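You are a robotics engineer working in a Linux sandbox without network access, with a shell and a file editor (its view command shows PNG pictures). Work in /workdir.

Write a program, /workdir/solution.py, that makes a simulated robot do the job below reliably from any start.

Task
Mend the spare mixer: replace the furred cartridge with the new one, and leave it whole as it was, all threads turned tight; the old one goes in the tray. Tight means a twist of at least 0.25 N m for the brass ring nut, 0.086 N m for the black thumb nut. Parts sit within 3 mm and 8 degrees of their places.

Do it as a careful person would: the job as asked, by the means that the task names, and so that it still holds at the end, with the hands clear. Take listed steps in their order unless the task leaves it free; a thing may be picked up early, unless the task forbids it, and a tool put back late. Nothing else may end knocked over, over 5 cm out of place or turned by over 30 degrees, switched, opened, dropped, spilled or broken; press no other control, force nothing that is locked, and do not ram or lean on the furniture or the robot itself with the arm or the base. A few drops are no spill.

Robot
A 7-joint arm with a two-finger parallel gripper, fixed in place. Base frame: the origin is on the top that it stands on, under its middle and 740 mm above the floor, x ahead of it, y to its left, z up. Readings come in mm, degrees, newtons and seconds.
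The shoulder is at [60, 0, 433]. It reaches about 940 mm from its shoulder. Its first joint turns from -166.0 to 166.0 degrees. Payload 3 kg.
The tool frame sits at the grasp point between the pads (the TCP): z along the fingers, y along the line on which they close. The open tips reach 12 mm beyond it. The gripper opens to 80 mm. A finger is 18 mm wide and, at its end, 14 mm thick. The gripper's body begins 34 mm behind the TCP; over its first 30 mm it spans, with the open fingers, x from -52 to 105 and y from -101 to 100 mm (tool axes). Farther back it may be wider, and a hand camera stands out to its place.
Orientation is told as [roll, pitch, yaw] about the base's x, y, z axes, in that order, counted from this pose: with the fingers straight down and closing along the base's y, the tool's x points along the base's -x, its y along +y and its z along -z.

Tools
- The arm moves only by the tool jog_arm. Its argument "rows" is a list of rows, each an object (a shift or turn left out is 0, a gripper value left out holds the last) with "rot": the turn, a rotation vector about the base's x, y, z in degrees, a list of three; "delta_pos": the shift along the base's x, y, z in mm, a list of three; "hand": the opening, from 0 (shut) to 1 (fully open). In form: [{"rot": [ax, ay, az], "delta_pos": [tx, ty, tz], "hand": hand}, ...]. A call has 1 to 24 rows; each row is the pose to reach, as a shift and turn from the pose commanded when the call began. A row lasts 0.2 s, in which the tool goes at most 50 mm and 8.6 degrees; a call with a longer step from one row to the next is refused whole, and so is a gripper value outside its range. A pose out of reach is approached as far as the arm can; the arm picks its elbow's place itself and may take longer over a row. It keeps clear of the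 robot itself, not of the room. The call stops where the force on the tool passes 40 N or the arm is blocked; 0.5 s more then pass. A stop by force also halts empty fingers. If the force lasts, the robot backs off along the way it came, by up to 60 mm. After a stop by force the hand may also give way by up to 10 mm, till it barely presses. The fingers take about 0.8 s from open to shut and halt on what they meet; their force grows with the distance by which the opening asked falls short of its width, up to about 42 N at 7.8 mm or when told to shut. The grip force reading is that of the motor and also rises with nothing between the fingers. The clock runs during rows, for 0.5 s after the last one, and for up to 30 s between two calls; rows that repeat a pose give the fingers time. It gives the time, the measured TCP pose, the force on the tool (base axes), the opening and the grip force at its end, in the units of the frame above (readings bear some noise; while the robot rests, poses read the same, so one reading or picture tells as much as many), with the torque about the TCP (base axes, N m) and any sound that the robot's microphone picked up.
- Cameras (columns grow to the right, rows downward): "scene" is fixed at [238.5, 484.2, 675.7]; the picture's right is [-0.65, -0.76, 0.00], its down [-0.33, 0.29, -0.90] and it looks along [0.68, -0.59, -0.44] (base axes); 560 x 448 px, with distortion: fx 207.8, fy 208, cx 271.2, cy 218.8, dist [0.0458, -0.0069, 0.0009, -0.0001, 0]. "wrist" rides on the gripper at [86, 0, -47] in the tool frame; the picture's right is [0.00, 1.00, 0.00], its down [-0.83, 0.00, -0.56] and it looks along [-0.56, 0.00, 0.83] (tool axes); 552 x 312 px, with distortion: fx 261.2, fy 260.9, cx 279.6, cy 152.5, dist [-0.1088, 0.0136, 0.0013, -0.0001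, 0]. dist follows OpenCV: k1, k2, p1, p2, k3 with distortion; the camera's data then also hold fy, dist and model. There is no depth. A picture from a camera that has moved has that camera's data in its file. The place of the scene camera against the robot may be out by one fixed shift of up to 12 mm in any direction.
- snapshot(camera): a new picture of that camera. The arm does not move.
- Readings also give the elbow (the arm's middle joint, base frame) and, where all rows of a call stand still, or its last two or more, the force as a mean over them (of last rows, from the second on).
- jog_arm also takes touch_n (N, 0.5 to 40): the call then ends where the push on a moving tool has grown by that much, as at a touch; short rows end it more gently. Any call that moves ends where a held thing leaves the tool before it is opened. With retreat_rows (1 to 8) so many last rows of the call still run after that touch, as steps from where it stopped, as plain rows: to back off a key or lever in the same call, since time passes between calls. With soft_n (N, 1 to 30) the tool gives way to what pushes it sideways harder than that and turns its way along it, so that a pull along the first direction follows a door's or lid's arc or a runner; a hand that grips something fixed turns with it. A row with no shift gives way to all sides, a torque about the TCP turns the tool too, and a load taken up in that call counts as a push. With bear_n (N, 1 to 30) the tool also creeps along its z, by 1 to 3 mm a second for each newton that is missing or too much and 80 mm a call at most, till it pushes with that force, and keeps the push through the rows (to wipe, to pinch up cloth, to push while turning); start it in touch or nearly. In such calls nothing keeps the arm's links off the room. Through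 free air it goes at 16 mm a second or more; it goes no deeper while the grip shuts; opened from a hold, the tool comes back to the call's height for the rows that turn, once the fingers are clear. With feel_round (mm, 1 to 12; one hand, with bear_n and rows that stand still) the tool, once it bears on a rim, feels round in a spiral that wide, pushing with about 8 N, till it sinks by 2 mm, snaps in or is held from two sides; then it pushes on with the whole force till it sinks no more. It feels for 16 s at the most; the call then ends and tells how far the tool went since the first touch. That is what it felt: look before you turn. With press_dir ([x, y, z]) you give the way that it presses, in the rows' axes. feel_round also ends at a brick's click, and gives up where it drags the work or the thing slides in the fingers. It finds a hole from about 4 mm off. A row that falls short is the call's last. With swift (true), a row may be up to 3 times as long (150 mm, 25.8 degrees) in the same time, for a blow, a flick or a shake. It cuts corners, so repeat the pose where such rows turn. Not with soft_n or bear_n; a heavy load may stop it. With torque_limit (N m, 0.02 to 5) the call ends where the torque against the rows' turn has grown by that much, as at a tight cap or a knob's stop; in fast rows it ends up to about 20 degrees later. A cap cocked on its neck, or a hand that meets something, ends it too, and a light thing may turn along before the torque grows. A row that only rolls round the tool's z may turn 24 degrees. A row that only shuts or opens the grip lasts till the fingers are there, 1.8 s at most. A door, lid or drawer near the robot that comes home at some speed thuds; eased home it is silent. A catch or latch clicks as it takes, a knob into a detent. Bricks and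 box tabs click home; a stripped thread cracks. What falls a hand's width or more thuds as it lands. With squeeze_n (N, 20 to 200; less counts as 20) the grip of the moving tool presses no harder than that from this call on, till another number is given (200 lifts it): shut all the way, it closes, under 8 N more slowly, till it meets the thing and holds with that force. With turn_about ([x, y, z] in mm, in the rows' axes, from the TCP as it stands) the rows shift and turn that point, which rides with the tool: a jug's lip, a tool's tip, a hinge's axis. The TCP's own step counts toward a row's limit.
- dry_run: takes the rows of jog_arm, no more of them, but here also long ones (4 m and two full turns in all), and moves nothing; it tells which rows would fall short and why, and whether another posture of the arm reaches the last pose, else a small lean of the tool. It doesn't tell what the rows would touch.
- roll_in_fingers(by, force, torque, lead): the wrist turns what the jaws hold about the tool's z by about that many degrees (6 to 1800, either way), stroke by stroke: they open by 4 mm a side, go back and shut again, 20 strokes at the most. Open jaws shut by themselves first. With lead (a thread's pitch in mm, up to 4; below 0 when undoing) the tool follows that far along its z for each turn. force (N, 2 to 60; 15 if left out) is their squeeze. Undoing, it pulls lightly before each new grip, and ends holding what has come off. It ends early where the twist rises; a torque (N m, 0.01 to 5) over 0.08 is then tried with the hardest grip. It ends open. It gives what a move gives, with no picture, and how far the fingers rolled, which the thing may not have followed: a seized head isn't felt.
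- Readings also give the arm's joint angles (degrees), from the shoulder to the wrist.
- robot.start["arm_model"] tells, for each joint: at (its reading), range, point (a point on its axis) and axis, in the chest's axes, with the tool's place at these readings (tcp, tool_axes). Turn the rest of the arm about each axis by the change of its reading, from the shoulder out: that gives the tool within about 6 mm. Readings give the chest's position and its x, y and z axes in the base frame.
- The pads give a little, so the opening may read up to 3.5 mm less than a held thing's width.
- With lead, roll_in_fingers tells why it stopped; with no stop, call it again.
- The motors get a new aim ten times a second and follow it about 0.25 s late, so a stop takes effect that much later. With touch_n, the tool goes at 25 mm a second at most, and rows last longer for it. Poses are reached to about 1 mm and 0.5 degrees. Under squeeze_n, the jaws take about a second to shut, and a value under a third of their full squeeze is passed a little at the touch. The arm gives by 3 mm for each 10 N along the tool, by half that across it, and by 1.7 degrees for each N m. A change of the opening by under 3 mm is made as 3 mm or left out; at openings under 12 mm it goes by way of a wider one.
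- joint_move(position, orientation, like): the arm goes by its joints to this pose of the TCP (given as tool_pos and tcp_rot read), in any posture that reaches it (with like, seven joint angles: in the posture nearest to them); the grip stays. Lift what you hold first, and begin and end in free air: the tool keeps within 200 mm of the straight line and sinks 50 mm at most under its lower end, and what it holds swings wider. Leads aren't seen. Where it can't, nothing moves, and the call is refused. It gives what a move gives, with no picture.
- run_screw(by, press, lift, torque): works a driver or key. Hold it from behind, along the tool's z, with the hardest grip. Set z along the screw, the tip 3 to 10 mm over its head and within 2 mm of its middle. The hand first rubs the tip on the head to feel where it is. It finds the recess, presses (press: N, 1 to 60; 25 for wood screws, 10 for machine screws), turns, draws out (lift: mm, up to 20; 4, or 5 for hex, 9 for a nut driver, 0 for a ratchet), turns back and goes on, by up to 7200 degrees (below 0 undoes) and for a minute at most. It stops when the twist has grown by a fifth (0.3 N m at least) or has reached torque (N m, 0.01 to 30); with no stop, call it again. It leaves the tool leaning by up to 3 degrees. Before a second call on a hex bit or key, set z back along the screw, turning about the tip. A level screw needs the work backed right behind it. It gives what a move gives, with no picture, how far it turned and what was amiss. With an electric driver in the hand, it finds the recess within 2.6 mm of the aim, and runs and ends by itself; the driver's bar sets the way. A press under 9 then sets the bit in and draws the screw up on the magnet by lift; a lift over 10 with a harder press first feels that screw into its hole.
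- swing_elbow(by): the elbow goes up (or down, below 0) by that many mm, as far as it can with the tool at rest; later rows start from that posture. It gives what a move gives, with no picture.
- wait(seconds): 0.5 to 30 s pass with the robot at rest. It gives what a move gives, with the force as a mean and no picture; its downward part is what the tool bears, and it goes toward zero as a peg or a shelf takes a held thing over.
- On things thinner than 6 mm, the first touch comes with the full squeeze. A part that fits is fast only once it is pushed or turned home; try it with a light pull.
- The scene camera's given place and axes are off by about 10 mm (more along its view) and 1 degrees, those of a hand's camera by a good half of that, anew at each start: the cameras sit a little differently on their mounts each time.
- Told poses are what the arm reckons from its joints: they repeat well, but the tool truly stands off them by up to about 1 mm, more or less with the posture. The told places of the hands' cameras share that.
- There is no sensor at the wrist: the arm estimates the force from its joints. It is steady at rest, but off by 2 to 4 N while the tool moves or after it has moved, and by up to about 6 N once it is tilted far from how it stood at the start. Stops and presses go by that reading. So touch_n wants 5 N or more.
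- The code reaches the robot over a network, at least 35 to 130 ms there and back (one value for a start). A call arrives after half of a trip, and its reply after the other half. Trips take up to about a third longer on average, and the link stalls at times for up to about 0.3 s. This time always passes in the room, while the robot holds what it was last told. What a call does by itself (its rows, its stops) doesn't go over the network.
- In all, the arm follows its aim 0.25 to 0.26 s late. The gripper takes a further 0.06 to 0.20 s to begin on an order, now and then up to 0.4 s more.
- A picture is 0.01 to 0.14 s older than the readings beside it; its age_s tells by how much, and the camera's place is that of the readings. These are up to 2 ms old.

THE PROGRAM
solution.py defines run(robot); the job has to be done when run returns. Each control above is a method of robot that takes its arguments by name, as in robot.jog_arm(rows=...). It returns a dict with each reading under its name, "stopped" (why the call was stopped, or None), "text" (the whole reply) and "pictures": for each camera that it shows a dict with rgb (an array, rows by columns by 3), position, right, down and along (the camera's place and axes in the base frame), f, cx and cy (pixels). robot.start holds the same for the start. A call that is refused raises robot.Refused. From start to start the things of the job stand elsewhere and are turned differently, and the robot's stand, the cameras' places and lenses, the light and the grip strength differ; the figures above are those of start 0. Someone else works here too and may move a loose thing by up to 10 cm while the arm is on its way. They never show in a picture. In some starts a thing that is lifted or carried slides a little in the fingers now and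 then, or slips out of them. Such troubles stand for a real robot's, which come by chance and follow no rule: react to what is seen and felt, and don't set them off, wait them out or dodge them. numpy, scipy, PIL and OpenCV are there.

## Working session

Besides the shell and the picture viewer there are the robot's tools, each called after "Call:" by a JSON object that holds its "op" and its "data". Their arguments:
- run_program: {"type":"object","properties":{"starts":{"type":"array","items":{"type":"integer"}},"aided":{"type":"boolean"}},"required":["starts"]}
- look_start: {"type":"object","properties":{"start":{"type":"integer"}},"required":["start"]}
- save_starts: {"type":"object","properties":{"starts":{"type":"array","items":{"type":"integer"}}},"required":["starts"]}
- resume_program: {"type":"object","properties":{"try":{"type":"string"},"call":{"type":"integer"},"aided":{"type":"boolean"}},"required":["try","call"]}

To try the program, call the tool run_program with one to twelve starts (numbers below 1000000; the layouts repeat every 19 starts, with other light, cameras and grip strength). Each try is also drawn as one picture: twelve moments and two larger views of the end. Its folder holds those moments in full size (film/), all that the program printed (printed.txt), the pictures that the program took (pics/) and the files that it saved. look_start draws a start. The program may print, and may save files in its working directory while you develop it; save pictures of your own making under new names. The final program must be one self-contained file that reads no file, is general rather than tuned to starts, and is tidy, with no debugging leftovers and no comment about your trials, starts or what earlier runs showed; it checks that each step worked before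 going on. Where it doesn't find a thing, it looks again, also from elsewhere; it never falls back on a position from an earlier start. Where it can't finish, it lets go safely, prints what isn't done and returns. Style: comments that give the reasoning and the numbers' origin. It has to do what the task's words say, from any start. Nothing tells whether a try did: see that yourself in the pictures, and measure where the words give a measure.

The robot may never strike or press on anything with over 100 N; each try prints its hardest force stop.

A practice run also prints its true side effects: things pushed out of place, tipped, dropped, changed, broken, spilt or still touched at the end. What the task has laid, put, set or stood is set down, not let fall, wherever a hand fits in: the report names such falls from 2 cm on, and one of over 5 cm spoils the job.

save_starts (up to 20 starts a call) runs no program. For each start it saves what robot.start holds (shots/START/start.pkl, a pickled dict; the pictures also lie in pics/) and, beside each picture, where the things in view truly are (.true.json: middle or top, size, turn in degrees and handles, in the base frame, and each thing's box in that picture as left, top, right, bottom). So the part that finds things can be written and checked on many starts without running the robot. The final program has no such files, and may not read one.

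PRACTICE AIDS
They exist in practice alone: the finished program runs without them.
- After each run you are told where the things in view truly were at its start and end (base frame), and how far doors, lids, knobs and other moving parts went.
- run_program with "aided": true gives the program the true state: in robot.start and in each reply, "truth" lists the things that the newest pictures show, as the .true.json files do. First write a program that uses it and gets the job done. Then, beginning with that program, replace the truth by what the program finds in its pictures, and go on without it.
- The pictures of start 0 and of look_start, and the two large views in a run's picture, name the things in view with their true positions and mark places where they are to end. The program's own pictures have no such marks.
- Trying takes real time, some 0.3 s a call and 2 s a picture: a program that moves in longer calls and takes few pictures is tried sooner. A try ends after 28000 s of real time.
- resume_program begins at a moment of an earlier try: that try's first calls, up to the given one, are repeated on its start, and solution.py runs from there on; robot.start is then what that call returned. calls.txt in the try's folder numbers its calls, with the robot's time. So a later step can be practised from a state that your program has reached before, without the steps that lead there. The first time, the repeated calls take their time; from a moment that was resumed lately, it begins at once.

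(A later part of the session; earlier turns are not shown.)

```bash
cd /workdir && cat src/d_find.py src/e_arm.py src/f_bench.py
```

```text
def fit_pose(views, solids, pose, reaches, shift=(5, 5, 1), swing=(1, 1, 6), others=(), axes=None):
    """The pose near this one that fits the pictures best, and how well (0 to 1).

    shift and swing tell how far it may be off along and about the axes (the base's if none).
    """
    axes = np.eye(3) if axes is None else axes

    def place(x):
        return Pose(pose.p + axes @ x[:3], turn(axes @ x[3:]) @ pose.R)

    x, score = fit_edges(views, solids, place, [*shift, *swing], reaches, others)
    return place(x), score


def level_grid(middle, half, cell, z):
    """Points on a level, as [row along y, column along x]."""
    steps = np.arange(-half, half + 1, cell)
    x, y = np.meshgrid(middle[0] + steps, middle[1] + steps)
    return np.stack([x, y, np.full(x.shape, float(z))], -1)


def find_board(views):
    """The board's middle and long way, roughly: the best blue oblong of its size. None if there's none."""
    cell = 8
    grid = level_grid(SHOULDER, 1000, cell, BOARD_TOP)
    votes = np.zeros(grid.shape[:2], np.float32)
    for view in views:
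        # What isn't blue may only be hidden, so it counts for less.
        votes += view.sees(grid) * np.where(view.shows(grid, view.paint("blue")), 1, -0.3)
    half = (BOARD.high - BOARD.low)[:2] / 2
    near = level_grid((0, 0), 44 * cell, cell, 0)
    best, found = 0.2, None
    for yaw in range(0, 180, 2):
        outside = np.max(np.abs(upright((0, 0, 0), yaw).into(near)[..., :2]) - half, -1)
        shape = np.select([outside < 0, outside < 40], [1, -0.5]) / np.sum(outside < 0)
        match = cv2.filter2D(votes, -1, shape.astype(np.float32), borderType=cv2.BORDER_CONSTANT)
        if match.max() > best:
            best, found = match.max(), upright(grid.reshape(-1, 3)[match.argmax()], yaw)
    return found


def board_grey(view, board):
    """View.grey for this camera and light, from the colour of the board."""
    pixels = view.project(board.out([(x, y, 0) for x in range(-250, 251, 10) for y in range(-80, 81, 10)]))
    colours = view.sample(pixels)[view.sample(pixels, view.paint("blue"))[:, 0] > 0.5]
    return (np.median(colours, 0) + 4) / np.exp([-0.25, 0, 0.27])


def calibrate(views, mixer, solids, reaches, hiding=()):
    """Fit the mixer's pose and the camera's mount (which is left in the views) together.

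    The camera sits up to 15 mm off its told place. As the hand turns, that error
    turns with it and the mixer's doesn't, so views from all round tell them apart.
    """
    mount = views[0].mount

    def place(x):
        return upright(mixer.p + [x[0], x[1], 0], mixer.yaw + x[2])

    def remount(x):
        return Pose(mount.p + x[3:6], turn(x[6:]) @ mount.R)

    x, score = fit_edges(views, solids, place, (10, 10, 2, 7, 7, 7, 0.7, 0.7, 0.7), reaches,
                         [(hiding, mixer)], remount)
    for view in views:
        view.mount = remount(x)
    return place(x), score


def find_mixer(views, board):
    """The mixer's pose and the fit's score, from views all round and the board's rough place.

    The board's long, lone edges come first, since they are found from far off. They
    leave open at which end the spout is; the mixer's own edges tell that.
    """
    middle = Pose((BOARD.low + BOARD.high) / 2 * X + BOARD_TOP * Z)
    mixer, _ = calibrate(views, board @ middle.inverse(), [BOARD], (24, 16, 10, 6, 3), WHOLE)
    ends = [mixer @ middle @ upright((0, 0, 0), yaw) @ middle.inverse() for yaw in (0, 180)]
    scores = [fit_pose(views, WHOLE[1:], end, (4, 3, 2), (3, 3, 3), (0.1, 0.1, 0.1))[1] for end in ends]
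    return calibrate(views, ends[np.argmax(scores)], [BOARD] + WHOLE, (6, 4, 3, 2, 2))


def attitudes(part):
    """The ways in which a part can lie (upright, on its side, upside down), each turned every way."""
    def all_round(attitude):
        return [turn(Z * yaw) @ attitude for yaw in range(0, 360, 10)]

    if part is TRAY:
        return [all_round(np.eye(3))[:18]]
    if part is LEVER:
        return [all_round(turn(X * roll) @ turn(Y * dip)) for roll, dip in ((0, 0), (180, 5), (90, 0), (-90, 0))]
    ways = [[np.eye(3)], all_round(turn(Y * -90)), [turn(X * 180)]]
    return ways[:2] if LUG in part.solids else ways


def painted(view, part, pose):
    """The share of the part's bulk that has its colour in the picture."""
    pixels = view.project(pose.out(part.solids[0].edges(1e3 * X, 3)[0]))
    inside = np.zeros(view.rgb.shape[:2], np.uint8)
    cv2.fillConvexPoly(inside, cv2.convexHull(pixels.round().astype(np.int32)), 1)
    return float(view.paint(part.colour)[inside > 0].sum() / max(inside.sum(), 1))


def likeness(view, part, pose, score):
    """How sure it is that the part is there. Mirroring sides and bores leave a third in its colour."""
    return score * min(1, painted(view, part, pose) / 0.3)


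def search(view, part, level, others):
    """Look all over a picture for a part. level(point) is the height of what lies under a point.

    Patches of the part's colour are tried with each of its attitudes. Gives a list of
    (likeness, pose), the best first.
    """
    far = np.linalg.norm(view.on_level([view.middle], BOARD_TOP)[0] - view.camera.p)
    size = part.radius * view.focal[0] / far
    paint = view.paint(part.colour)
    blobs = cv2.GaussianBlur(paint, (0, 0), 0.6 * size) - 0.7 * cv2.GaussianBlur(paint, (0, 0), 1.8 * size)
    rows, columns = np.nonzero((blobs == ndimage.maximum_filter(blobs, int(2 * size))) & (blobs > 0.08))
    if not len(rows):
        return []
    patches = np.c_[columns, rows][np.argsort(-blobs[rows, columns])]
    spots = view.on_level(patches, BOARD_TOP + part.middle[2])
    patches = patches[view.sees(spots, others) & np.isfinite([level(spot) for spot in spots])][:6]

    smooth = cv2.GaussianBlur(view.rgb, (0, 0), max(0.8, size / 20))
    slope = np.stack(np.gradient(smooth, axis=(1, 0)), -1)
    steps = np.unique(np.linspace(-size, size, 19).round())
    shifts = np.stack(np.meshgrid(steps, steps), -1).reshape(-1, 1, 2)
    reaches = (max(2, round(size / 6)), 2, 2)

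    def laid(attitude, pixel):
        rise = part.resting(attitude, np.zeros(3)).out(part.middle)[2]
        under = np.nan_to_num(level(view.on_level([pixel], BOARD_TOP / 2 + rise)[0]))
        return part.resting(attitude, at_height(view.on_level([pixel], under + rise)[0], under))

    def slid(attitude, patch):
        """The best few of the outline's shifts round the patch: edges should run along it, not across."""
        _, pixels, normals = view.outline(part.shape, laid(attitude, patch), pixels_apart=max(3, size / 4))
        if len(pixels) < 8:
            return []
        column, row = np.clip((pixels + shifts).round().astype(int), 0, view.size - 1).T
        across, along = (np.linalg.norm(np.einsum("psck,pk->psc", slope[row, column], way), axis=-1)
                         for way in (normals, normals[:, ::-1] * (1, -1)))
        merit = np.mean(np.maximum(across - along, 0) / (across + 4), 0)
        peaks = merit == ndimage.maximum_filter(merit.reshape(len(steps), -1), 3).ravel()
        return [(merit[i], attitude, patch + shifts[i, 0]) for i in np.flatnonzero(peaks)]

    found = []
    for patch in patches:
        for way in attitudes(part):
            guesses = [guess for attitude in way for guess in slid(attitude, patch)]
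            for _, attitude, pixel in sorted(guesses, key=lambda guess: -guess[0])[:4]:
                pose, score = fit_pose([view], part.shape, laid(attitude, pixel), reaches, (5, 5, 3), others=others)
                found.append((likeness(view, part, pose, score), pose))
    return sorted(found, key=lambda find: -find[0])


def turn_to_lug(views, pose):
    """A cartridge's pose with x through its red lug, or None if no picture shows that."""
    spins = np.arange(0, 360, 3)
    spots = pose.out([19.5 * towards(spin) + z * Z for spin in spins for z in (24, 27, 30)])
    red = sum(view.sample(view.project(spots), view.paint("red"))[:, 0] * view.sees(spots, [(CARTRIDGE, pose)])
              for view in views).reshape(len(spins), -1).mean(1)
    red = ndimage.gaussian_filter1d(red, 2, mode="wrap") - ndimage.uniform_filter1d(red, 20, mode="wrap")
    return pose @ upright((0, 0, 0), spins[red.argmax()]) if red.max() > 0.25 else None


# -------------------------------------------------------------------- moving
# A pose of the hand is kept as an aim: [x, y, z, lean about x, lean about y, yaw]. The
# yaw isn't wrapped, since it tells how far the wrist is wound.

DOWN = np.diag([-1.0, 1, -1])       # the tool's axes with no lean and no yaw
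WIDE = 80.0                         # the full opening
FIRM = 200                          # squeeze_n that lifts the limit


def aim_at(point, yaw, lean=(0, 0)):
    return np.array([*point, *lean[:2], yaw], float)


def raised(aim, by):
    return aim + aim_at(Z * by, 0)


def pose_of(aim):
    return Pose(aim[:3], turn([aim[3], aim[4], 0]) @ turn(Z * aim[5]) @ DOWN)


def easy_yaw(point):
    """The hand's yaw over this point with the last joint in mid range (-209 to 119)."""
    return heading(point - SHOULDER) + 45


def easiest(yaw, point):
    """This yaw, give or take whole turns, with the wrist wound least."""
    return easy_yaw(point) + wrap(yaw - easy_yaw(point))


def aim_of(pose, near_yaw):
    hinge = np.cross(-Z, pose.R[:, 2])
    lean = hinge * (180 - pose.tilt) / max(np.linalg.norm(hinge), 1e-9)
    yaw = heading((turn(-lean) @ pose.R @ DOWN)[:, 0])
    return aim_at(pose.p, near_yaw + wrap(yaw - near_yaw), lean)


class Joints:
    """The arm's kinematics, from the model that the robot tells."""

    def __init__(self, start):
        model = start["arm_model"]
        chest = Pose(start["chest position"], np.transpose(start["chest axes"]))
        self.at, self.range = np.array(model["at"]), np.array(model["range"])
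        self.points, self.axes = chest.out(model["point"]), np.array(model["axis"]) @ chest.R.T
        self.tool = chest @ Pose(model["tcp"], np.transpose(model["tool_axes"]))

    def posture(self, aim):
        """Joint angles and the wrist's place for an aim, with the elbow straight up; None out of reach."""
        goal, bearing = pose_of(aim), heading(aim[:3] - SHOULDER)
        angles = np.array([bearing, 15, 0, 130, 0, 55, bearing - aim[5]])
        moving = [0, 1, 3, 4, 5, 6]
        for _ in range(25):
            link, points, axes = Pose(), [], []
            for point, axis, change in zip(self.points, self.axes, angles - self.at):
                points.append(link.out(point))
                axes.append(link.R @ axis)
                link = link @ Pose(point, turn(axis * change)) @ Pose(-point)
            tool = link @ self.tool
            miss = np.r_[goal.p - tool.p, turn_vector(goal.R @ tool.R.T)]
            if np.abs(miss).max() < 0.2:
                inside = (angles > self.range[:, 0] + 8) & (angles < self.range[:, 1] - 8)
                # With the elbow straighter than 45 degrees the arm is at the end of its reach.
                return (angles, points[5]) if inside.all() and angles[3] > 45 else None
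            slopes = np.c_[np.radians(np.cross(axes, tool.p - points)), axes].T
            step = np.linalg.lstsq(slopes[:, moving], miss, rcond=1e-4)[0]
            angles[moving] += step * min(1, 20 / np.abs(step).max())
        return None


class Arm:
    """The robot's controls in terms of aims. It keeps the aim last given, since rows count from that."""

    def __init__(self, robot):
        self.robot = robot
        self.joints = Joints(robot.start)
        self.reply = robot.start
        self.aim = self.at
        self.holding = None
        self.heard = ""
        self.mount = self.grey = None       # of the hand camera, once they are known

    @property
    def pose(self):
        attitude = Rotation.from_euler("xyz", self.reply["tcp_rot"], degrees=True).as_matrix()
        return Pose(self.reply["tool_pos"], attitude @ DOWN)

    @property
    def at(self):
        """The measured pose, as an aim."""
        return aim_of(self.pose, heading(self.pose.p - SHOULDER) - self.reply["joint angles"][6])

    @property
    def opening(self):
        return self.reply["opening"]

    @property
    def upward_force(self):
        return self.reply["contact_force"][2]

    def look(self):
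        picture = self.robot.snapshot(camera="wrist")["pictures"]["wrist"]
        return View(picture, self.pose, self.mount, self.opening, self.grey)

    def note(self, reply):
        """Keep a reply. Fingers that have shut on nothing have lost what they held."""
        self.reply = reply
        self.heard += str(reply.get("heard", ""))
        if self.holding and (self.opening < self.holding.width / 2 or "left" in str(reply["stopped"])):
            part, self.holding, self.aim = self.holding, None, self.at
            raise Setback(f"the {part.name} has slipped out of the fingers")

    def follow(self, aims, opening=None, **options):
        """Go through these aims, a row each. Tells whether the hand got to the end unstopped."""
        hand = {} if opening is None else {"hand": float(np.clip(opening / WIDE, 0, 1))}
        for first in range(0, len(aims), 24):
            start, batch = pose_of(self.aim), aims[first:first + 24]
            rows = [{"delta_pos": (goal.p - start.p).tolist(),
                     "rot": turn_vector(goal.R @ start.R.T).tolist(), **hand} for goal in map(pose_of, batch)]
            self.note(self.robot.jog_arm(rows=rows, **options))
            short = "out of reach" in self.reply["text"]
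            self.aim = self.at if short or self.reply["stopped"] else np.array(batch[-1])
            if short:
                raise Setback("a pose was out of the arm's reach")
            if self.reply["stopped"]:
                return False
        return True

    def go(self, aim, step=40.0, rest=0, **options):
        """Go straight to an aim by so many mm a row, and stay there for rest rows."""
        way = aim - self.aim
        only_rolls = np.abs(way[:5]).max() < 1e-6 and np.abs(aim[3:5]).max() < 1e-6
        rows = int(max(np.linalg.norm(way[:3]) / step, np.linalg.norm(way[3:]) / (22 if only_rolls else 7.5))) + 1
        return self.follow([self.aim + way * min(1, row / rows) for row in range(1, rows + rest + 1)], **options)

    def settle(self, aim):
        """In free air, bring the reading onto the aim: friction leaves the arm up to 1 mm off."""
        for _ in range(3):
            miss = np.abs(aim - self.at)
            if miss[:2].max() < 0.25 and miss[2:].max() < 0.5:
                break
            self.aim = self.at
            self.go(aim, rest=1)
        self.aim = np.array(aim)

    def straighten(self):
        """In free air, put the elbow back up. It creeps aside as the arm works, which uses up the wrist's range."""
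        posture = self.joints.posture(self.aim)
        if abs(self.reply["joint angles"][2]) > 15 and posture:
            goal = pose_of(self.aim)
            orientation = Rotation.from_matrix(goal.R @ DOWN).as_euler("xyz", degrees=True)
            with contextlib.suppress(self.robot.Refused):
                self.note(self.robot.joint_move(position=goal.p.tolist(), orientation=orientation.tolist(),
                                                like=posture[0].tolist()))

    def shut(self, squeeze=FIRM):
        self.go(self.aim, rest=1, opening=0, squeeze_n=squeeze)

    def open(self, opening):
        self.holding = None
        self.go(self.aim, opening=opening)


# ----------------------------------------------------------------- the bench

# The gripper's body as specified, then room for the camera and the wrist behind it.
HAND = [Block((-52, -101, -64), (105, 101, -34)), Block((-55, -103, -130), (118, 103, -64)),
        Block((-65, -65, -290), (65, 65, -130))]
# The robot's own foot plate, which juts out over the table, and its first link.
STAND = [Block((-190, -110, 0), (160, 232, 100)), Round((100, 95), (500, 95), pose=Pose(SHOULDER * X))]


def hull_points(solids):
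    """Points along the solids' edges and down their round sides."""
    points = [solid.edges(1e3 * towards(yaw), 8)[0] for solid in solids for yaw in (0, 45, 90, 135)]
    return np.unique(np.vstack(points).round(), axis=0)


class Bench:
    """What stands where, and how much room that leaves the hand."""

    CELL, HALF = 10, 600        # of the map of the table round the mixer

    def __init__(self, mixer, views):
        self.mixer = mixer
        self.where = {part: self.seat(part) for part in (OLD, RING_NUT, COLLAR, LEVER, THUMB_NUT)}
        self.cells = mixer.out(level_grid((0, 0), self.HALF, self.CELL, 0))
        self.table = self.map_table(views)
        self.fixed = np.vstack([hull_points(STAND), mixer.out(hull_points(BODY + [NECK])), self.map_cover()])

    def map_table(self, views):
        """The cells that show wood or board. The closing bridges glare and what stands on them."""
        top = np.any([view.shows(self.cells, view.paint("wood") + view.paint("blue")) for view in views], axis=0)
        pieces = ndimage.label(ndimage.binary_opening(top, iterations=2))[0]
        top = pieces == np.argmax(np.bincount(pieces.ravel())[1:]) + 1
        return ndimage.binary_fill_holes(ndimage.binary_closing(top, np.ones((3, 15))))

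    def map_cover(self):
        """Points over what hides the table top, like the leaflet: 265 high and less steep than 2 in 1."""
        outline = np.zeros(self.table.shape, np.uint8)
        cv2.fillConvexPoly(outline, cv2.convexHull(np.argwhere(self.table)[:, ::-1].astype(np.int32)), 1)
        depth = ndimage.distance_transform_edt(~self.table)
        covered = ndimage.binary_opening((outline > 0) & ~self.table, iterations=2) & (depth < 20)
        return self.cells[covered] + np.outer(np.minimum(2 * self.CELL * depth[covered], 270), Z)

    def seat(self, part):
        return self.mixer @ Pose(Z * part.seat)

    def levels(self, points):
        """The height of what lies under these points; nan beyond the table."""
        local = self.mixer.into(points)
        column, row = np.clip(np.round((local[:, :2] + self.HALF) / self.CELL).astype(int), 0, len(self.table) - 1).T
        levels = np.where(self.table[row, column], 0.0, np.nan)
        for block in (BOARD, BODY[0]):
            levels[np.all((local > block.low)[:, :2] & (local < block.high)[:, :2], 1)] = block.high[2]
        if TRAY in self.where:
            tray = self.where[TRAY]
            levels[np.all(np.abs(tray.into(points)[:, :2]) < TRAY.solids[0].high[:2], 1)] = tray.p[2] + TRAY_FLOOR
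        return levels

    def level(self, point):
        return self.levels(np.array([point]))[0]

    def things(self, but=None):
        """The (solids, pose) that may hide something in a picture."""
        return [(BODY + [NECK], self.mixer)] + [(part.solids, pose) for part, pose in self.where.items()
                                                if part is not but]

    def obstacles(self, but=None):
        return np.vstack([self.fixed] + [pose.out(part.points) for part, pose in self.where.items()
                                         if part is not but])

    def room(self, aim, obstacles, opening, load=()):
        """The least gap between the obstacles and the hand with its fingers and the blocks of its load."""
        tool = pose_of(aim)
        near = tool.into(obstacles[np.sum((obstacles - tool.out(-100 * Z)) ** 2, 1) < 250 ** 2])
        corners = tool.out(np.vstack([block.corners for block in HAND]))
        return min(np.min(corners[:, 2] - np.nan_to_num(self.levels(corners))),
                   *(block.distance(near) for block in (*HAND, *finger_solids(opening), *load)))
```

```bash
cd /workdir && cat src/g_job.py; cat dev/wrap.py dev/build.py dev/ed.py dev/t.sh
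```

```text
# ------------------------------------------------------------------ handling

GAP = 12.0          # kept between the hand and anything else on the way
PLAY = 16.0         # by which the fingers open wider than a part
TRIES = 5


class Handler:
    """Finds loose things, takes them up and puts them down."""

    def __init__(self, robot):
        self.robot = robot
        self.arm = Arm(robot)
        self.bench = None
        self.held = None        # the held part's pose in the tool frame
        self.errors = []        # of the pictures of held parts

    # ---- looking round

    def look_down(self, point, yaw):
        """A picture from high over a point. Leaning by 34 degrees points the camera straight down."""
        arm = self.arm
        aim = aim_at(at_height(point, 450) + 45 * towards(yaw), easiest(yaw, point), 34 * towards(yaw + 90))
        arm.go(aim_at(at_height(arm.aim, max(arm.aim[2], 330)), arm.aim[5], arm.aim[3:5]))
        arm.go(aim, rest=1, opening=WIDE)
        return arm.look()

    def look_round(self, point, height, turns):
        """Pictures from over a point with the wrist at these angles from its middle."""
        views = []
        for angle in turns:
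            self.arm.go(aim_at(at_height(point, height), easy_yaw(point) + angle), rest=1)
            self.arm.straighten()
            views.append(self.arm.look())
        return views

    def survey(self):
        """Find the mixer, the true place of the hand camera and the table's extent."""
        arm, pictures = self.arm, self.robot.start["pictures"]
        wide = [View(pictures["scene"]), View(pictures["wrist"], arm.pose, opening=arm.opening)]
        for bearing in heading(arm.aim - aim_at(SHOULDER, 0)) + np.array([0, -40, 40, 0]):
            board = find_board(wide)
            if board:
                across = min((board.yaw - 90, board.yaw + 90),
                             key=lambda yaw: abs(easiest(yaw, board.p) - easy_yaw(board.p)))
                views = [self.look_down(board.p, across)]
                wide += views
                board = find_board(views)
            if board:
                arm.grey = views[0].grey = board_grey(views[0], board)
                views += self.look_round(board.p, 310, (120, 0, -120))
                mixer, score = find_mixer(views, board)
                if score > 0.55:
                    views += self.look_round(mixer.p, 215, (-120, 0, 120))
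                    mixer, _ = calibrate(views, mixer, [BOARD] + WHOLE, (5, 3, 2, 2))
                    arm.mount = views[0].mount
                    self.bench = Bench(mixer, views)
                    trace("survey", mixer.p, mixer.yaw, score, arm.mount.p)
                    for part in (TRAY, NEW):
                        self.bench.where[part] = self.sight(part, views[0]) or self.locate(part)
                    return
            wide.append(self.look_down(SHOULDER + 480 * towards(bearing), bearing + 90))
        raise Trouble("the mixer is nowhere to be seen")

    def sight(self, part, view):
        """The part's likeliest pose in one picture, or None."""
        found = search(view, part, self.bench.level, self.bench.things(part))
        trace("sight", part.name, [(f[0], f[1].p, f[1].tilt) for f in found[:2]])
        return found[0][1] if found and found[0][0] > 0.45 else None

    def look_at(self, point, yaw):
        """A near picture of a point, from as low and as far out as the hand gets."""
        obstacles, inward = self.bench.obstacles(), -towards(heading(point - SHOULDER))
        for height, back in itertools.product(range(150, 331, 30), range(0, 201, 25)):
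            aim = aim_at(at_height(point, height) + back * inward, yaw)
            if self.reaches(aim, obstacles) and self.bench.room(aim, obstacles, WIDE) > 20:
                self.travel(aim, WIDE)
                return self.arm.look()
        return None

    def examine(self, part, point):
        """The pose of a part near this point on which near pictures from two sides agree, or None."""
        views, guesses = [], []
        others = self.bench.things(part)
        for angle in sorted((-45, 50, 135, -130), key=lambda a: abs(easy_yaw(point) + a - self.arm.aim[5])):
            view = self.look_at(point, easy_yaw(point) + angle)
            pose = view and self.sight(part, view)
            if not pose:
                continue
            point = pose.out(part.middle)
            views, guesses = views[-1:] + [view], guesses[-1:] + [pose]
            pose, score = max((fit_pose(views, part.shape, guess, (6, 4, 2, 2), (5, 5, 5), (3, 3, 6), others)
                               for guess in guesses), key=lambda fit: fit[1])
            if part is NEW and pose.tilt < 45:
                pose = turn_to_lug(views, pose)
            trace("examine", part.name, len(views), score, pose and (pose.p, pose.tilt, pose.yaw))
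            if len(views) == 2 and score > 0.45 and pose:
                return pose
        return None

    def locate(self, part):
        """Find a part: first near its last known place, then from high over the bench."""
        bench = self.bench
        last = bench.where.get(part)
        pose = last and self.examine(part, last.out(part.middle))
        for along, across, yaw in ((30, 0, 90), (-60, -80, 0), (150, -60, 90), (30, 120, 90)):
            if pose:
                break
            pose = self.sight(part, self.look_down(bench.mixer.out([along, across, 0]), bench.mixer.yaw + yaw))
            if pose:
                bench.where[part] = pose
                pose = self.examine(part, pose.out(part.middle))
        if not pose:
            raise Trouble(f"the {part.name} is nowhere to be seen")
        bench.where[part] = pose
        return pose

    # ---- getting about

    def load(self):
        """Boxes round the held part's solids, in the tool frame."""
        part = self.arm.holding
        corners = [solid.edges(1e3 * X, 5)[0] for solid in part.solids] if part else []
        return [Block(points.min(0), points.max(0), pose=self.held) for points in corners]

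    def reaches(self, aim, obstacles):
        """Whether the arm gets there with its wrist, which is about 70 mm round, well clear."""
        posture = self.arm.joints.posture(aim)
        return bool(posture) and posture[1][2] > 130 and np.linalg.norm(obstacles - posture[1], axis=1).min() > 90

    def travel(self, aim, opening=None):
        """Go up, across and down to an aim, as high as what is in the way requires."""
        arm, load = self.arm, self.load()
        obstacles = self.bench.obstacles(arm.holding)
        widest = max(arm.opening, opening or 0)
        steps = 2 + int(max(apart(aim, arm.aim) / 15, np.abs(aim - arm.aim)[3:].max() / 6))
        for height in max(arm.aim[2], aim[2]) + np.arange(0, 300, 15):
            up, over = raised(arm.aim, height - arm.aim[2]), raised(aim, height - aim[2])
            if all(self.bench.room(way, obstacles, widest, load) > GAP for way in np.linspace(up, over, steps)):
                break
        for corner in (up, over, aim):
            if np.abs(corner - arm.aim).max() > 0.1 or (opening and abs(opening - arm.opening) > 3):
                if not arm.go(corner, opening=opening):
                    raise Setback("the hand met something on its way")
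            if corner is over:
                arm.straighten()

    def see_hold(self):
        """The held part's pose in the tool frame, as a picture shows it."""
        arm, part = self.arm, self.arm.holding
        view, tool = arm.look(), arm.pose
        pose, score = fit_pose([view], part.solids, tool @ self.held, (8, 5, 3, 2), (2, 0.5, 2), (1, 2, 1), axes=tool.R)
        held = tool.inverse() @ pose
        trace("hold", part.name, score, "was", self.held.out(part.middle), "d", held.out(part.middle) - self.held.out(part.middle), turn_vector(held.R @ self.held.R.T))
        return held

    def learn_hold(self):
        """Note by how much the picture errs on a part whose place in the fingers is known."""
        middle = self.arm.holding.middle
        self.errors.append(self.see_hold().out(middle) - self.held.out(middle))

    def check_hold(self):
        """See how the part sits in the fingers now."""
        self.held = Pose(-np.median(self.errors or [np.zeros(3)], axis=0)) @ self.see_hold()
        trace("held", self.held.p)

    # ---- taking up and putting down

    def grasps(self, part, pose):
        """The aims at which the fingers can take a part lying like this, the best first."""
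        bench = self.bench
        obstacles = bench.obstacles(part)
        if pose.tilt < 45 or pose.tilt > 135:
            yaws = [pose.yaw + way for way in part.ways] or bench.mixer.yaw + np.arange(0, 360, 30)
        else:
            yaws = heading(pose.R[:, 2]) + np.array([0, 180])
        point = pose.out(Z * part.grip if pose.tilt < 45 or LUG in part.solids else part.middle)
        ground = pose.out(part.points)[:, 2].min()
        options = []
        for yaw, swing in itertools.product(yaws, range(-40, 41, 5)):
            aim = aim_at(point, easiest(yaw, point), swing * towards(yaw + 90))
            tool = pose_of(aim)
            tips = tool.out([(-9, 0, 12), (9, 0, 12)])[:, 2].min()
            aim[:3] += tool.R[:, 2] / tool.R[2, 2] * max(0, ground + 1.5 - tips)
            room = bench.room(aim, obstacles, part.width + PLAY)
            if room > 4:
                tilt, _ = self.righting(part, pose_of(aim).inverse() @ pose)
                wound = abs(aim[5] - easy_yaw(point) + 20)
                options.append((2 * tilt + 0.3 * abs(swing) + 15 * bool(swing) + 0.02 * wound - min(room, 20), aim))
        return (aim for _, aim in sorted(options, key=lambda option: option[0]) if self.reaches(aim, obstacles))

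    @staticmethod
    def righting(part, held):
        """The least tilt with which a part held like this can be put down, and the hand's swing for it."""
        corners = np.vstack([block.corners for block in HAND])
        options = []
        for swing in range(-72, 73, 2):
            attitude = turn(Y * swing) @ DOWN
            if np.min(corners @ attitude[2]) > np.min(held.out(part.points) @ attitude[2]) + 8:
                options.append((Pose(R=attitude @ held.R).tilt, swing))
        return min(options)

    def close_on(self, part, aim):
        """From straight behind an aim, go in and shut the fingers on the part."""
        arm = self.arm
        if not arm.go(aim, step=4, touch_n=8) and np.linalg.norm((arm.at - aim)[:3]) > 2:
            arm.go(raised(arm.aim, 40))
            raise Setback(f"the fingers met something over the {part.name}")
        arm.shut()
        trace("grip", part.name, arm.opening, arm.at - aim)
        if abs(arm.opening - part.width) > 4.5:
            arm.open(part.width + PLAY)
            arm.go(raised(arm.aim, 40))
            raise Setback(f"the fingers missed the {part.name}")
        arm.holding = part
        self.held = arm.pose.inverse() @ self.bench.where[part]

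    def pick(self, part):
        """Take up a loose part, after a last look from just over it."""
        arm, bench = self.arm, self.bench
        pose = bench.where[part]
        aim = next(self.grasps(part, pose), None)
        if aim is None:
            raise Trouble(f"the hand can't get at the {part.name}")
        back = aim_at(-pose_of(aim).R[:, 2], 0)
        self.travel(aim + 55 * back, WIDE)
        view = arm.look()
        seen, score = fit_pose([view], part.solids if pose.tilt < 45 else part.shape, pose, (6, 4, 2, 2),
                               (3, 3, 0.05), (0.1, 0.1, 4), bench.things(part))
        trace("pick", part.name, aim, score, painted(view, part, seen), seen.p - pose.p, wrap(seen.yaw - pose.yaw))
        if likeness(view, part, seen, score) < 0.45:
            raise Setback(f"the {part.name} is no longer where it was")
        bench.where[part] = seen
        point = pose.into(aim[:3])
        aim += aim_at(seen.out(point) - pose.out(point), turn_vector(seen.R @ pose.R.T)[2])
        arm.go(aim + 35 * back, opening=part.width + PLAY)
        arm.settle(arm.aim)
        self.close_on(part, aim)
        self.held.p[1] = 0
        arm.go(raised(arm.aim, 30), step=10)

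    def aim_for(self, pose, near_yaw):
        """The aim that gives the held part this pose."""
        return aim_of(pose @ self.held.inverse(), near_yaw)

    def free_spots(self):
        """(cost, spot) for parking a part: best on the board, near the mixer and behind it."""
        mixer = self.bench.mixer
        local = np.array([(x, y, 0) for x in range(-235, 320, 15) for y in range(-180, 181, 15)])
        spots = mixer.out(local)
        spots[:, 2] = self.bench.levels(spots)
        return [(apart(near, (-50, -90)) / 10 + 12 * (spot[2] == 0), spot) for near, spot in zip(local, spots)
                if spot[2] in (0, BOARD_TOP) and 300 < apart(spot, SHOULDER) < 700]

    def put_down(self, spots, margin=8, tips=(0,)):
        """Stand the held part on the best of these (cost, spot) that leaves room, and let go.

        The ground has to be even for margin round its foot. tips are angles by which the
        hand may lean outward to reach farther.
        """
        arm, bench, part = self.arm, self.bench, self.arm.holding
        obstacles, load = bench.obstacles(part), self.load()
        _, swing = self.righting(part, self.held)
        rim = (part.radius + margin) * np.array([towards(angle) for angle in range(0, 360, 30)])
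        spots = [(cost, spot) for cost, spot in spots if np.all(bench.levels(spot + rim) == spot[2])]
        options = sorted(((cost + abs(angle) / 8 + 2 * tip, spot, bench.mixer.yaw + angle, tip)
                          for cost, spot in spots for angle in range(-180, 180, 30) for tip in tips),
                         key=lambda option: option[0])
        best, aim = np.inf, None
        for cost, spot, yaw, tip in options:
            if cost > best:
                break
            lean = swing * towards(yaw + 90) - tip * towards(heading(spot - SHOULDER) + 90)
            attitude = pose_of(aim_at(spot, yaw, lean)).R @ self.held.R
            option = self.aim_for(part.resting(attitude, spot), easy_yaw(spot))
            room = min(bench.room(option, obstacles, part.width + PLAY),
                       bench.room(option, obstacles, part.width, load) * 8 / margin)
            cost += 3 * max(0, 15 - room)
            if room > 6 and cost < best and self.reaches(option, obstacles):
                best, aim = cost, option
        if aim is None:
            raise Trouble(f"there is no room to put the {part.name} down")
        trace("put", part.name, aim, best)
        self.travel(raised(aim, 45))
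        self.see_hold()
        arm.go(raised(aim, 8))
        arm.settle(arm.aim)
        arm.go(raised(aim, -1), step=1.5, touch_n=6)
        bench.where[part] = arm.pose @ self.held
        trace("down", part.name, arm.at - aim, arm.upward_force, bench.where[part].p)
        arm.open(part.width + PLAY)
        arm.go(arm.aim - aim_at(50 * arm.pose.R[:, 2], 0), step=15)


# ------------------------------------------------------------------- the job

STROKE = 240.0          # of the wrist's 328 degrees
THREAD = 1100.0         # both nuts go three turns and a little from catching to tight
PITCH = {THUMB_NUT: 0.7, RING_NUT: 1.5}
TIGHT = {THUMB_NUT: 0.086, RING_NUT: 0.25}


class Fitter(Handler):
    """The work on the mixer."""

    def __init__(self, robot):
        super().__init__(robot)
        self.felt = []

    def feel_axis(self):
        """A grip on something fast pulls the hand onto its middle, along the line on which the fingers close."""
        tool = self.arm.pose
        self.felt.append((tool.R[:2, 1], tool.R[:2, 1] @ tool.p[:2]))
        trace("felt", self.arm.at[5], tool.R[:2, 1] @ (tool.p - self.bench.mixer.p)[:2], self.on_axis(0) - self.bench.mixer.p, "q3", self.arm.reply["joint angles"][2], self.arm.opening)

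    def on_axis(self, z):
        """A point of the mixer's axis: the last grips decide, and the pictures where they leave it open."""
        lines = self.felt[-10:] + [(0.3 * way, 0.3 * way @ self.bench.mixer.p[:2]) for way in np.eye(2)]
        return at_height(np.linalg.lstsq(*map(np.array, zip(*lines)), rcond=None)[0], z)

    def grip_aim(self, part, yaw):
        return aim_at(self.on_axis(max(part.seat + part.grip, LOWEST)), yaw)

    def grip_in_place(self, part, yaw):
        """Shut the fingers on a part that is on the mixer."""
        arm, aim = self.arm, self.grip_aim(part, yaw)
        self.travel(aim_at(self.on_axis(215), yaw), part.width + PLAY)
        arm.go(raised(aim, 20))
        arm.settle(arm.aim)
        self.close_on(part, aim)
        self.feel_axis()
        self.held.p = arm.pose.into(self.on_axis(part.seat))
        self.learn_hold()

    def twist(self, part, angle):
        """One stroke with a nut, following its thread."""
        arm = self.arm
        rows = int(abs(angle) / 20) + 1
        way = aim_at(Z * max(PITCH[part] * angle / 360, LOWEST - 0.5 - arm.aim[2]), angle)
        if not arm.follow([arm.aim + way * row / rows for row in range(1, rows + 1)]):
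            raise Setback(f"the {part.name} jams")
        self.feel_axis()

    def regrip(self, part, yaw):
        arm = self.arm
        arm.open(part.width + 12)
        arm.go(self.grip_aim(part, arm.aim[5]))
        arm.go(self.grip_aim(part, yaw))
        arm.shut()
        arm.holding = part
        self.feel_axis()

    def comes_off(self):
        """A light pull: 3 mm are 10 N if the nut is on its thread, and the hand then stays behind."""
        arm = self.arm
        aim, before = arm.aim, arm.at[2]
        arm.go(raised(aim, before + 3 - aim[2]), step=1.6)
        loose = arm.at[2] - before > 1.8
        trace("pull", before - aim[2], arm.at[2] - before, arm.upward_force)
        arm.go(aim)
        return loose

    def unscrew(self, part):
        first = easy_yaw(self.bench.mixer.p) - STROKE / 2
        self.grip_in_place(part, first)
        for stroke in range(1, 11):
            self.twist(part, STROKE)
            if stroke * STROKE > THREAD / 2 and self.comes_off():
                return
            self.regrip(part, first)
            foot = self.on_axis(part.seat + PITCH[part] * min(stroke * STROKE, THREAD) / 360)
            self.held = self.arm.pose.inverse() @ upright(foot)
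        raise Setback(f"the {part.name} doesn't come off its thread")

    def take_off(self, part):
        """Take a part off the mixer and lift it clear."""
        arm, mixer = self.arm, self.bench.mixer
        if part in PITCH:
            self.unscrew(part)
        else:
            self.grip_in_place(part, easiest(self.bench.where[part].yaw + (part.ways or [0])[0], mixer.p))
        clear = (NECK.z[-1] if part is OLD else STUD_TIP) + 20 - part.seat
        aim = aim_at(self.on_axis(arm.aim[2]), arm.aim[5])
        if not (arm.go(raised(aim, 20), step=2.5) and arm.go(raised(aim, clear), step=8)):
            raise Setback(f"the {part.name} is stuck")
        self.learn_hold()

    def tray_spots(self):
        tray = self.locate(TRAY)
        return [(np.hypot(x, y) / 5, tray.out([x, y, 0]) * (X + Y) + Z * (tray.p[2] + TRAY_FLOOR))
                for x in range(-12, 13, 6) for y in range(-36, 37, 12)]

    def remove(self, part):
        """Take a part off and put it down: the furred cartridge in the tray, the others nearby."""
        spots = self.tray_spots() if part is OLD else self.free_spots()
        self.take_off(part)
        if part is OLD:
            self.put_down(spots, margin=4, tips=(0, 6, 12, 18))
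        else:
            self.put_down(spots)

    def stand_up(self, part):
        for _ in range(TRIES):
            if self.bench.where[part].tilt < 20:
                return
            self.pick(part)
            self.put_down(self.free_spots())
            self.locate(part)

    def lower_on(self, part, yaw, foot):
        """Lower the held part along the mixer's axis till its foot is at this height.

        The fits have about 1 mm of play. Where it lands on a rim instead, it is lifted
        and tried a little to the side, first across the fingers, where it is known least.
        """
        arm = self.arm

        def aim(height, aside=(0, 0)):
            attitude = pose_of(aim_at(Z, yaw)).R
            return aim_at(self.on_axis(height) + attitude @ ([*aside, 0] - self.held.p), yaw)

        height = NECK.z[-1] if part is NEW else STUD_TIP
        self.travel(aim(height + 20))
        self.check_hold()
        self.held.p[1] = 0
        for aside in ((0, 0), (0, 0), (0.7, 0), (-0.7, 0), (0, 0.7), (0, -0.7), (1.4, 0), (-1.4, 0)):
            arm.go(aim(height + 3, aside), step=8)
            arm.settle(arm.aim)
            arm.go(aim(foot - 1, aside), step=2, touch_n=7)
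            height = (arm.pose @ self.held).p[2]
            trace("lower", part.name, aside, height, arm.reply["contact_force"], arm.reply["stopped"], (arm.at - aim(height, aside)))
            if height < foot + 1.5:
                return
        arm.go(aim(STUD_TIP + 20), step=8)
        raise Setback(f"the {part.name} doesn't go on")

    def press(self, foot, force):
        """Push the held part down till its foot is at this height, with this force at most."""
        arm = self.arm
        for _ in range(12):
            over = (arm.pose @ self.held).p[2] - foot
            # The arm gives 3 mm for each 10 N, so aiming that far past the reading sets the force.
            arm.go(raised(arm.aim, arm.at[2] - 0.3 * force - arm.aim[2]), step=2)
            trace("press", over, arm.at[2], arm.reply["contact_force"], arm.reply["stopped"], arm.reply.get("heard"))
            if over - ((arm.pose @ self.held).p[2] - foot) < 0.7:
                break
        arm.go(raised(arm.aim, arm.at[2] - arm.aim[2]))

    def let_go(self):
        arm = self.arm
        arm.open(arm.opening + PLAY)
        arm.go(raised(arm.aim, 215 - arm.aim[2]), step=15)

    def screw_on(self, part):
        arm = self.arm
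        first = easy_yaw(self.bench.mixer.p) + STROKE / 2
        self.lower_on(part, first, part.seat + PITCH[part] * THREAD / 360)
        for _ in range(3):
            self.twist(part, -STROKE)
            if not self.comes_off():
                break
            self.regrip(part, first)
        else:
            raise Setback(f"the {part.name} doesn't catch its thread")
        for _ in range(4):
            self.regrip(part, first)
            self.twist(part, -STROKE)
        self.regrip(part, first - 100)
        arm.holding = None
        arm.note(self.robot.roll_in_fingers(by=360, force=20, torque=1.5 * TIGHT[part], lead=PITCH[part]))
        arm.aim = arm.at
        trace("roll", arm.reply["text"])

    def refit(self, part):
        arm, bench = self.arm, self.bench
        self.pick(part)
        yaw = easiest(bench.mixer.yaw - (Pose(R=DOWN) @ self.held).yaw * bool(part.ways), bench.mixer.p)
        if part.ways:
            yaw = easiest(bench.mixer.yaw + 90 * round(wrap(yaw - bench.mixer.yaw) / 90), bench.mixer.p)
        if part in PITCH:
            self.screw_on(part)
        elif part is NEW:
            self.lower_on(part, yaw, 110)
            self.press(part.seat, 32)
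        elif part is COLLAR:
            self.lower_on(part, yaw, part.seat + 3)
            self.press(part.seat, 20)
        else:
            self.lower_on(part, yaw + wrap(bench.where[NEW].yaw - bench.mixer.yaw), part.seat)
        self.let_go()
        arm.go(aim_at(self.on_axis(215), easiest(bench.mixer.yaw + 45, bench.mixer.p)), opening=WIDE)
        pose, score = fit_pose([arm.look()], part.solids, bench.seat(part), (5, 3, 2, 2), (1, 1, 3), (1, 1, 5), bench.things(part))
        trace("seated", part.name, score, pose.p - bench.seat(part).p, pose.tilt, wrap(pose.yaw - bench.mixer.yaw))
        bench.where[part] = pose


def run(robot):
    fitter = Fitter(robot)
    fitter.survey()
    fitter.locate(NEW)
    fitter.stand_up(NEW)
    for part in (THUMB_NUT, LEVER, COLLAR, RING_NUT, OLD):
        fitter.remove(part)
    for part in (NEW, RING_NUT, COLLAR, LEVER, THUMB_NUT):
        fitter.refit(part)


# ===== dev wrapper =====
import pickle as _pk, traceback as _tb, time as _tm
_LOG=[]; _TR=[]; _REPLAY=None
def _fmt(a):
    if isinstance(a,(float,np.floating)): return f'{a:.2f}'
    if isinstance(a,np.ndarray): return '['+' '.join(f'{x:.1f}' if abs(x)>9 else f'{x:.2f}' for x in a.ravel())+']'
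    if isinstance(a,(list,tuple)): return '('+' '.join(map(_fmt,a))+')'
    if isinstance(a,str) and '\n' in a: return ' | '.join(l for l in a.split('\n') if not l.startswith(('elbow','chest','joint','time_s','tool_pos','tcp_rot','contact_force','opening','grip_force','mean force','stops so')))
    return str(a)
def trace(*a):
    t=next((r['time_s'] for _,_,r in _LOG[::-1] if isinstance(r,dict) and 'time_s' in r),0)
    _TR.append(f'{len(_LOG)-1} {t:.0f}s '+' '.join(map(_fmt,a)))
class _Proxy:
    def __init__(s,robot,old=()):
        s._r=robot; s._old=list(old); s.Refused=robot.Refused
        s.start=s._old[0][2] if old else robot.start; _LOG.append(('start',{},s.start))
    def __getattr__(s,name):
        def call(**kw):
            if len(_LOG)<len(s._old):
                n,k,r=s._old[len(_LOG)]; assert n==name,(len(_LOG),n,name)
                if n=='jog_arm':
                    d=np.abs(np.r_[k['rows'][-1]['delta_pos'],k['rows'][-1]['rot']]-np.r_[kw['rows'][-1]['delta_pos'],kw['rows'][-1]['rot']]).max()
                    if d>.5: trace('REPLAY DIFF',d)
                kw=k
            else:
                try: r=getattr(s._r,name)(**kw)
                except s.Refused as e: r=str(e)
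            _LOG.append((name,kw,r))
            if isinstance(r,str): trace('REFUSED',name,r); raise s.Refused(r)
            if r.get('heard') or (r.get('stopped') and 'touch_n' not in kw) or 'out of reach' in r['text']: trace('!!',name,r['text'])
            return r
        return call
_run=run
def run(robot):
    old=_pk.load(open(_REPLAY[0],'rb'))[:_REPLAY[1]+1] if _REPLAY else ()
    try: _run(_Proxy(robot,old))
    except Exception: e=_tb.format_exc(); _TR.append(e); print(e[-400:])
    finally:
        trace('END cpu',_tm.process_time()); print(_TR[-1])
        open('trace.txt','w').write('\n'.join(_TR)+'\n'); _pk.dump(_LOG,open('log.pkl','wb'))
"""build.py [final | RUN CALL]: src/*.py -> solution.py"""
import sys,glob,re
s=''.join(open(f).read() for f in sorted(glob.glob('/workdir/src/*.py')))
if sys.argv[1:]==['final']: s=re.sub(r'(?m)^ *trace\(.*\n','',s)
else:
    s+=open('/workdir/dev/wrap.py').read()
    if len(sys.argv)==3: s+=f'_REPLAY=("/workdir/runs/{sys.argv[1]}/log.pkl",{sys.argv[2]})\n'
open('/workdir/solution.py','w').write(s); compile(s,'s','exec'); print(len(s.split('\n')),'lines')
def ed(name,*pairs):
    import glob
    p=glob.glob(f'/workdir/src/{name}_*.py')[0]; s=open(p).read()
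    for a,b in zip(pairs[::2],pairs[1::2]):
        if isinstance(a,tuple):
            i=s.index(a[0]); j=s.index(a[1],i+1) if a[1] else len(s); s=s[:i]+b+s[j:]
        else:
            assert s.count(a)==1,(s.count(a),a); s=s.replace(a,b)
    open(p,'w').write(s)
#!/bin/bash
grep -v "^ \|^Traceback" /workdir/runs/$1*/trace.txt | cut -c1-${2:-200}
```

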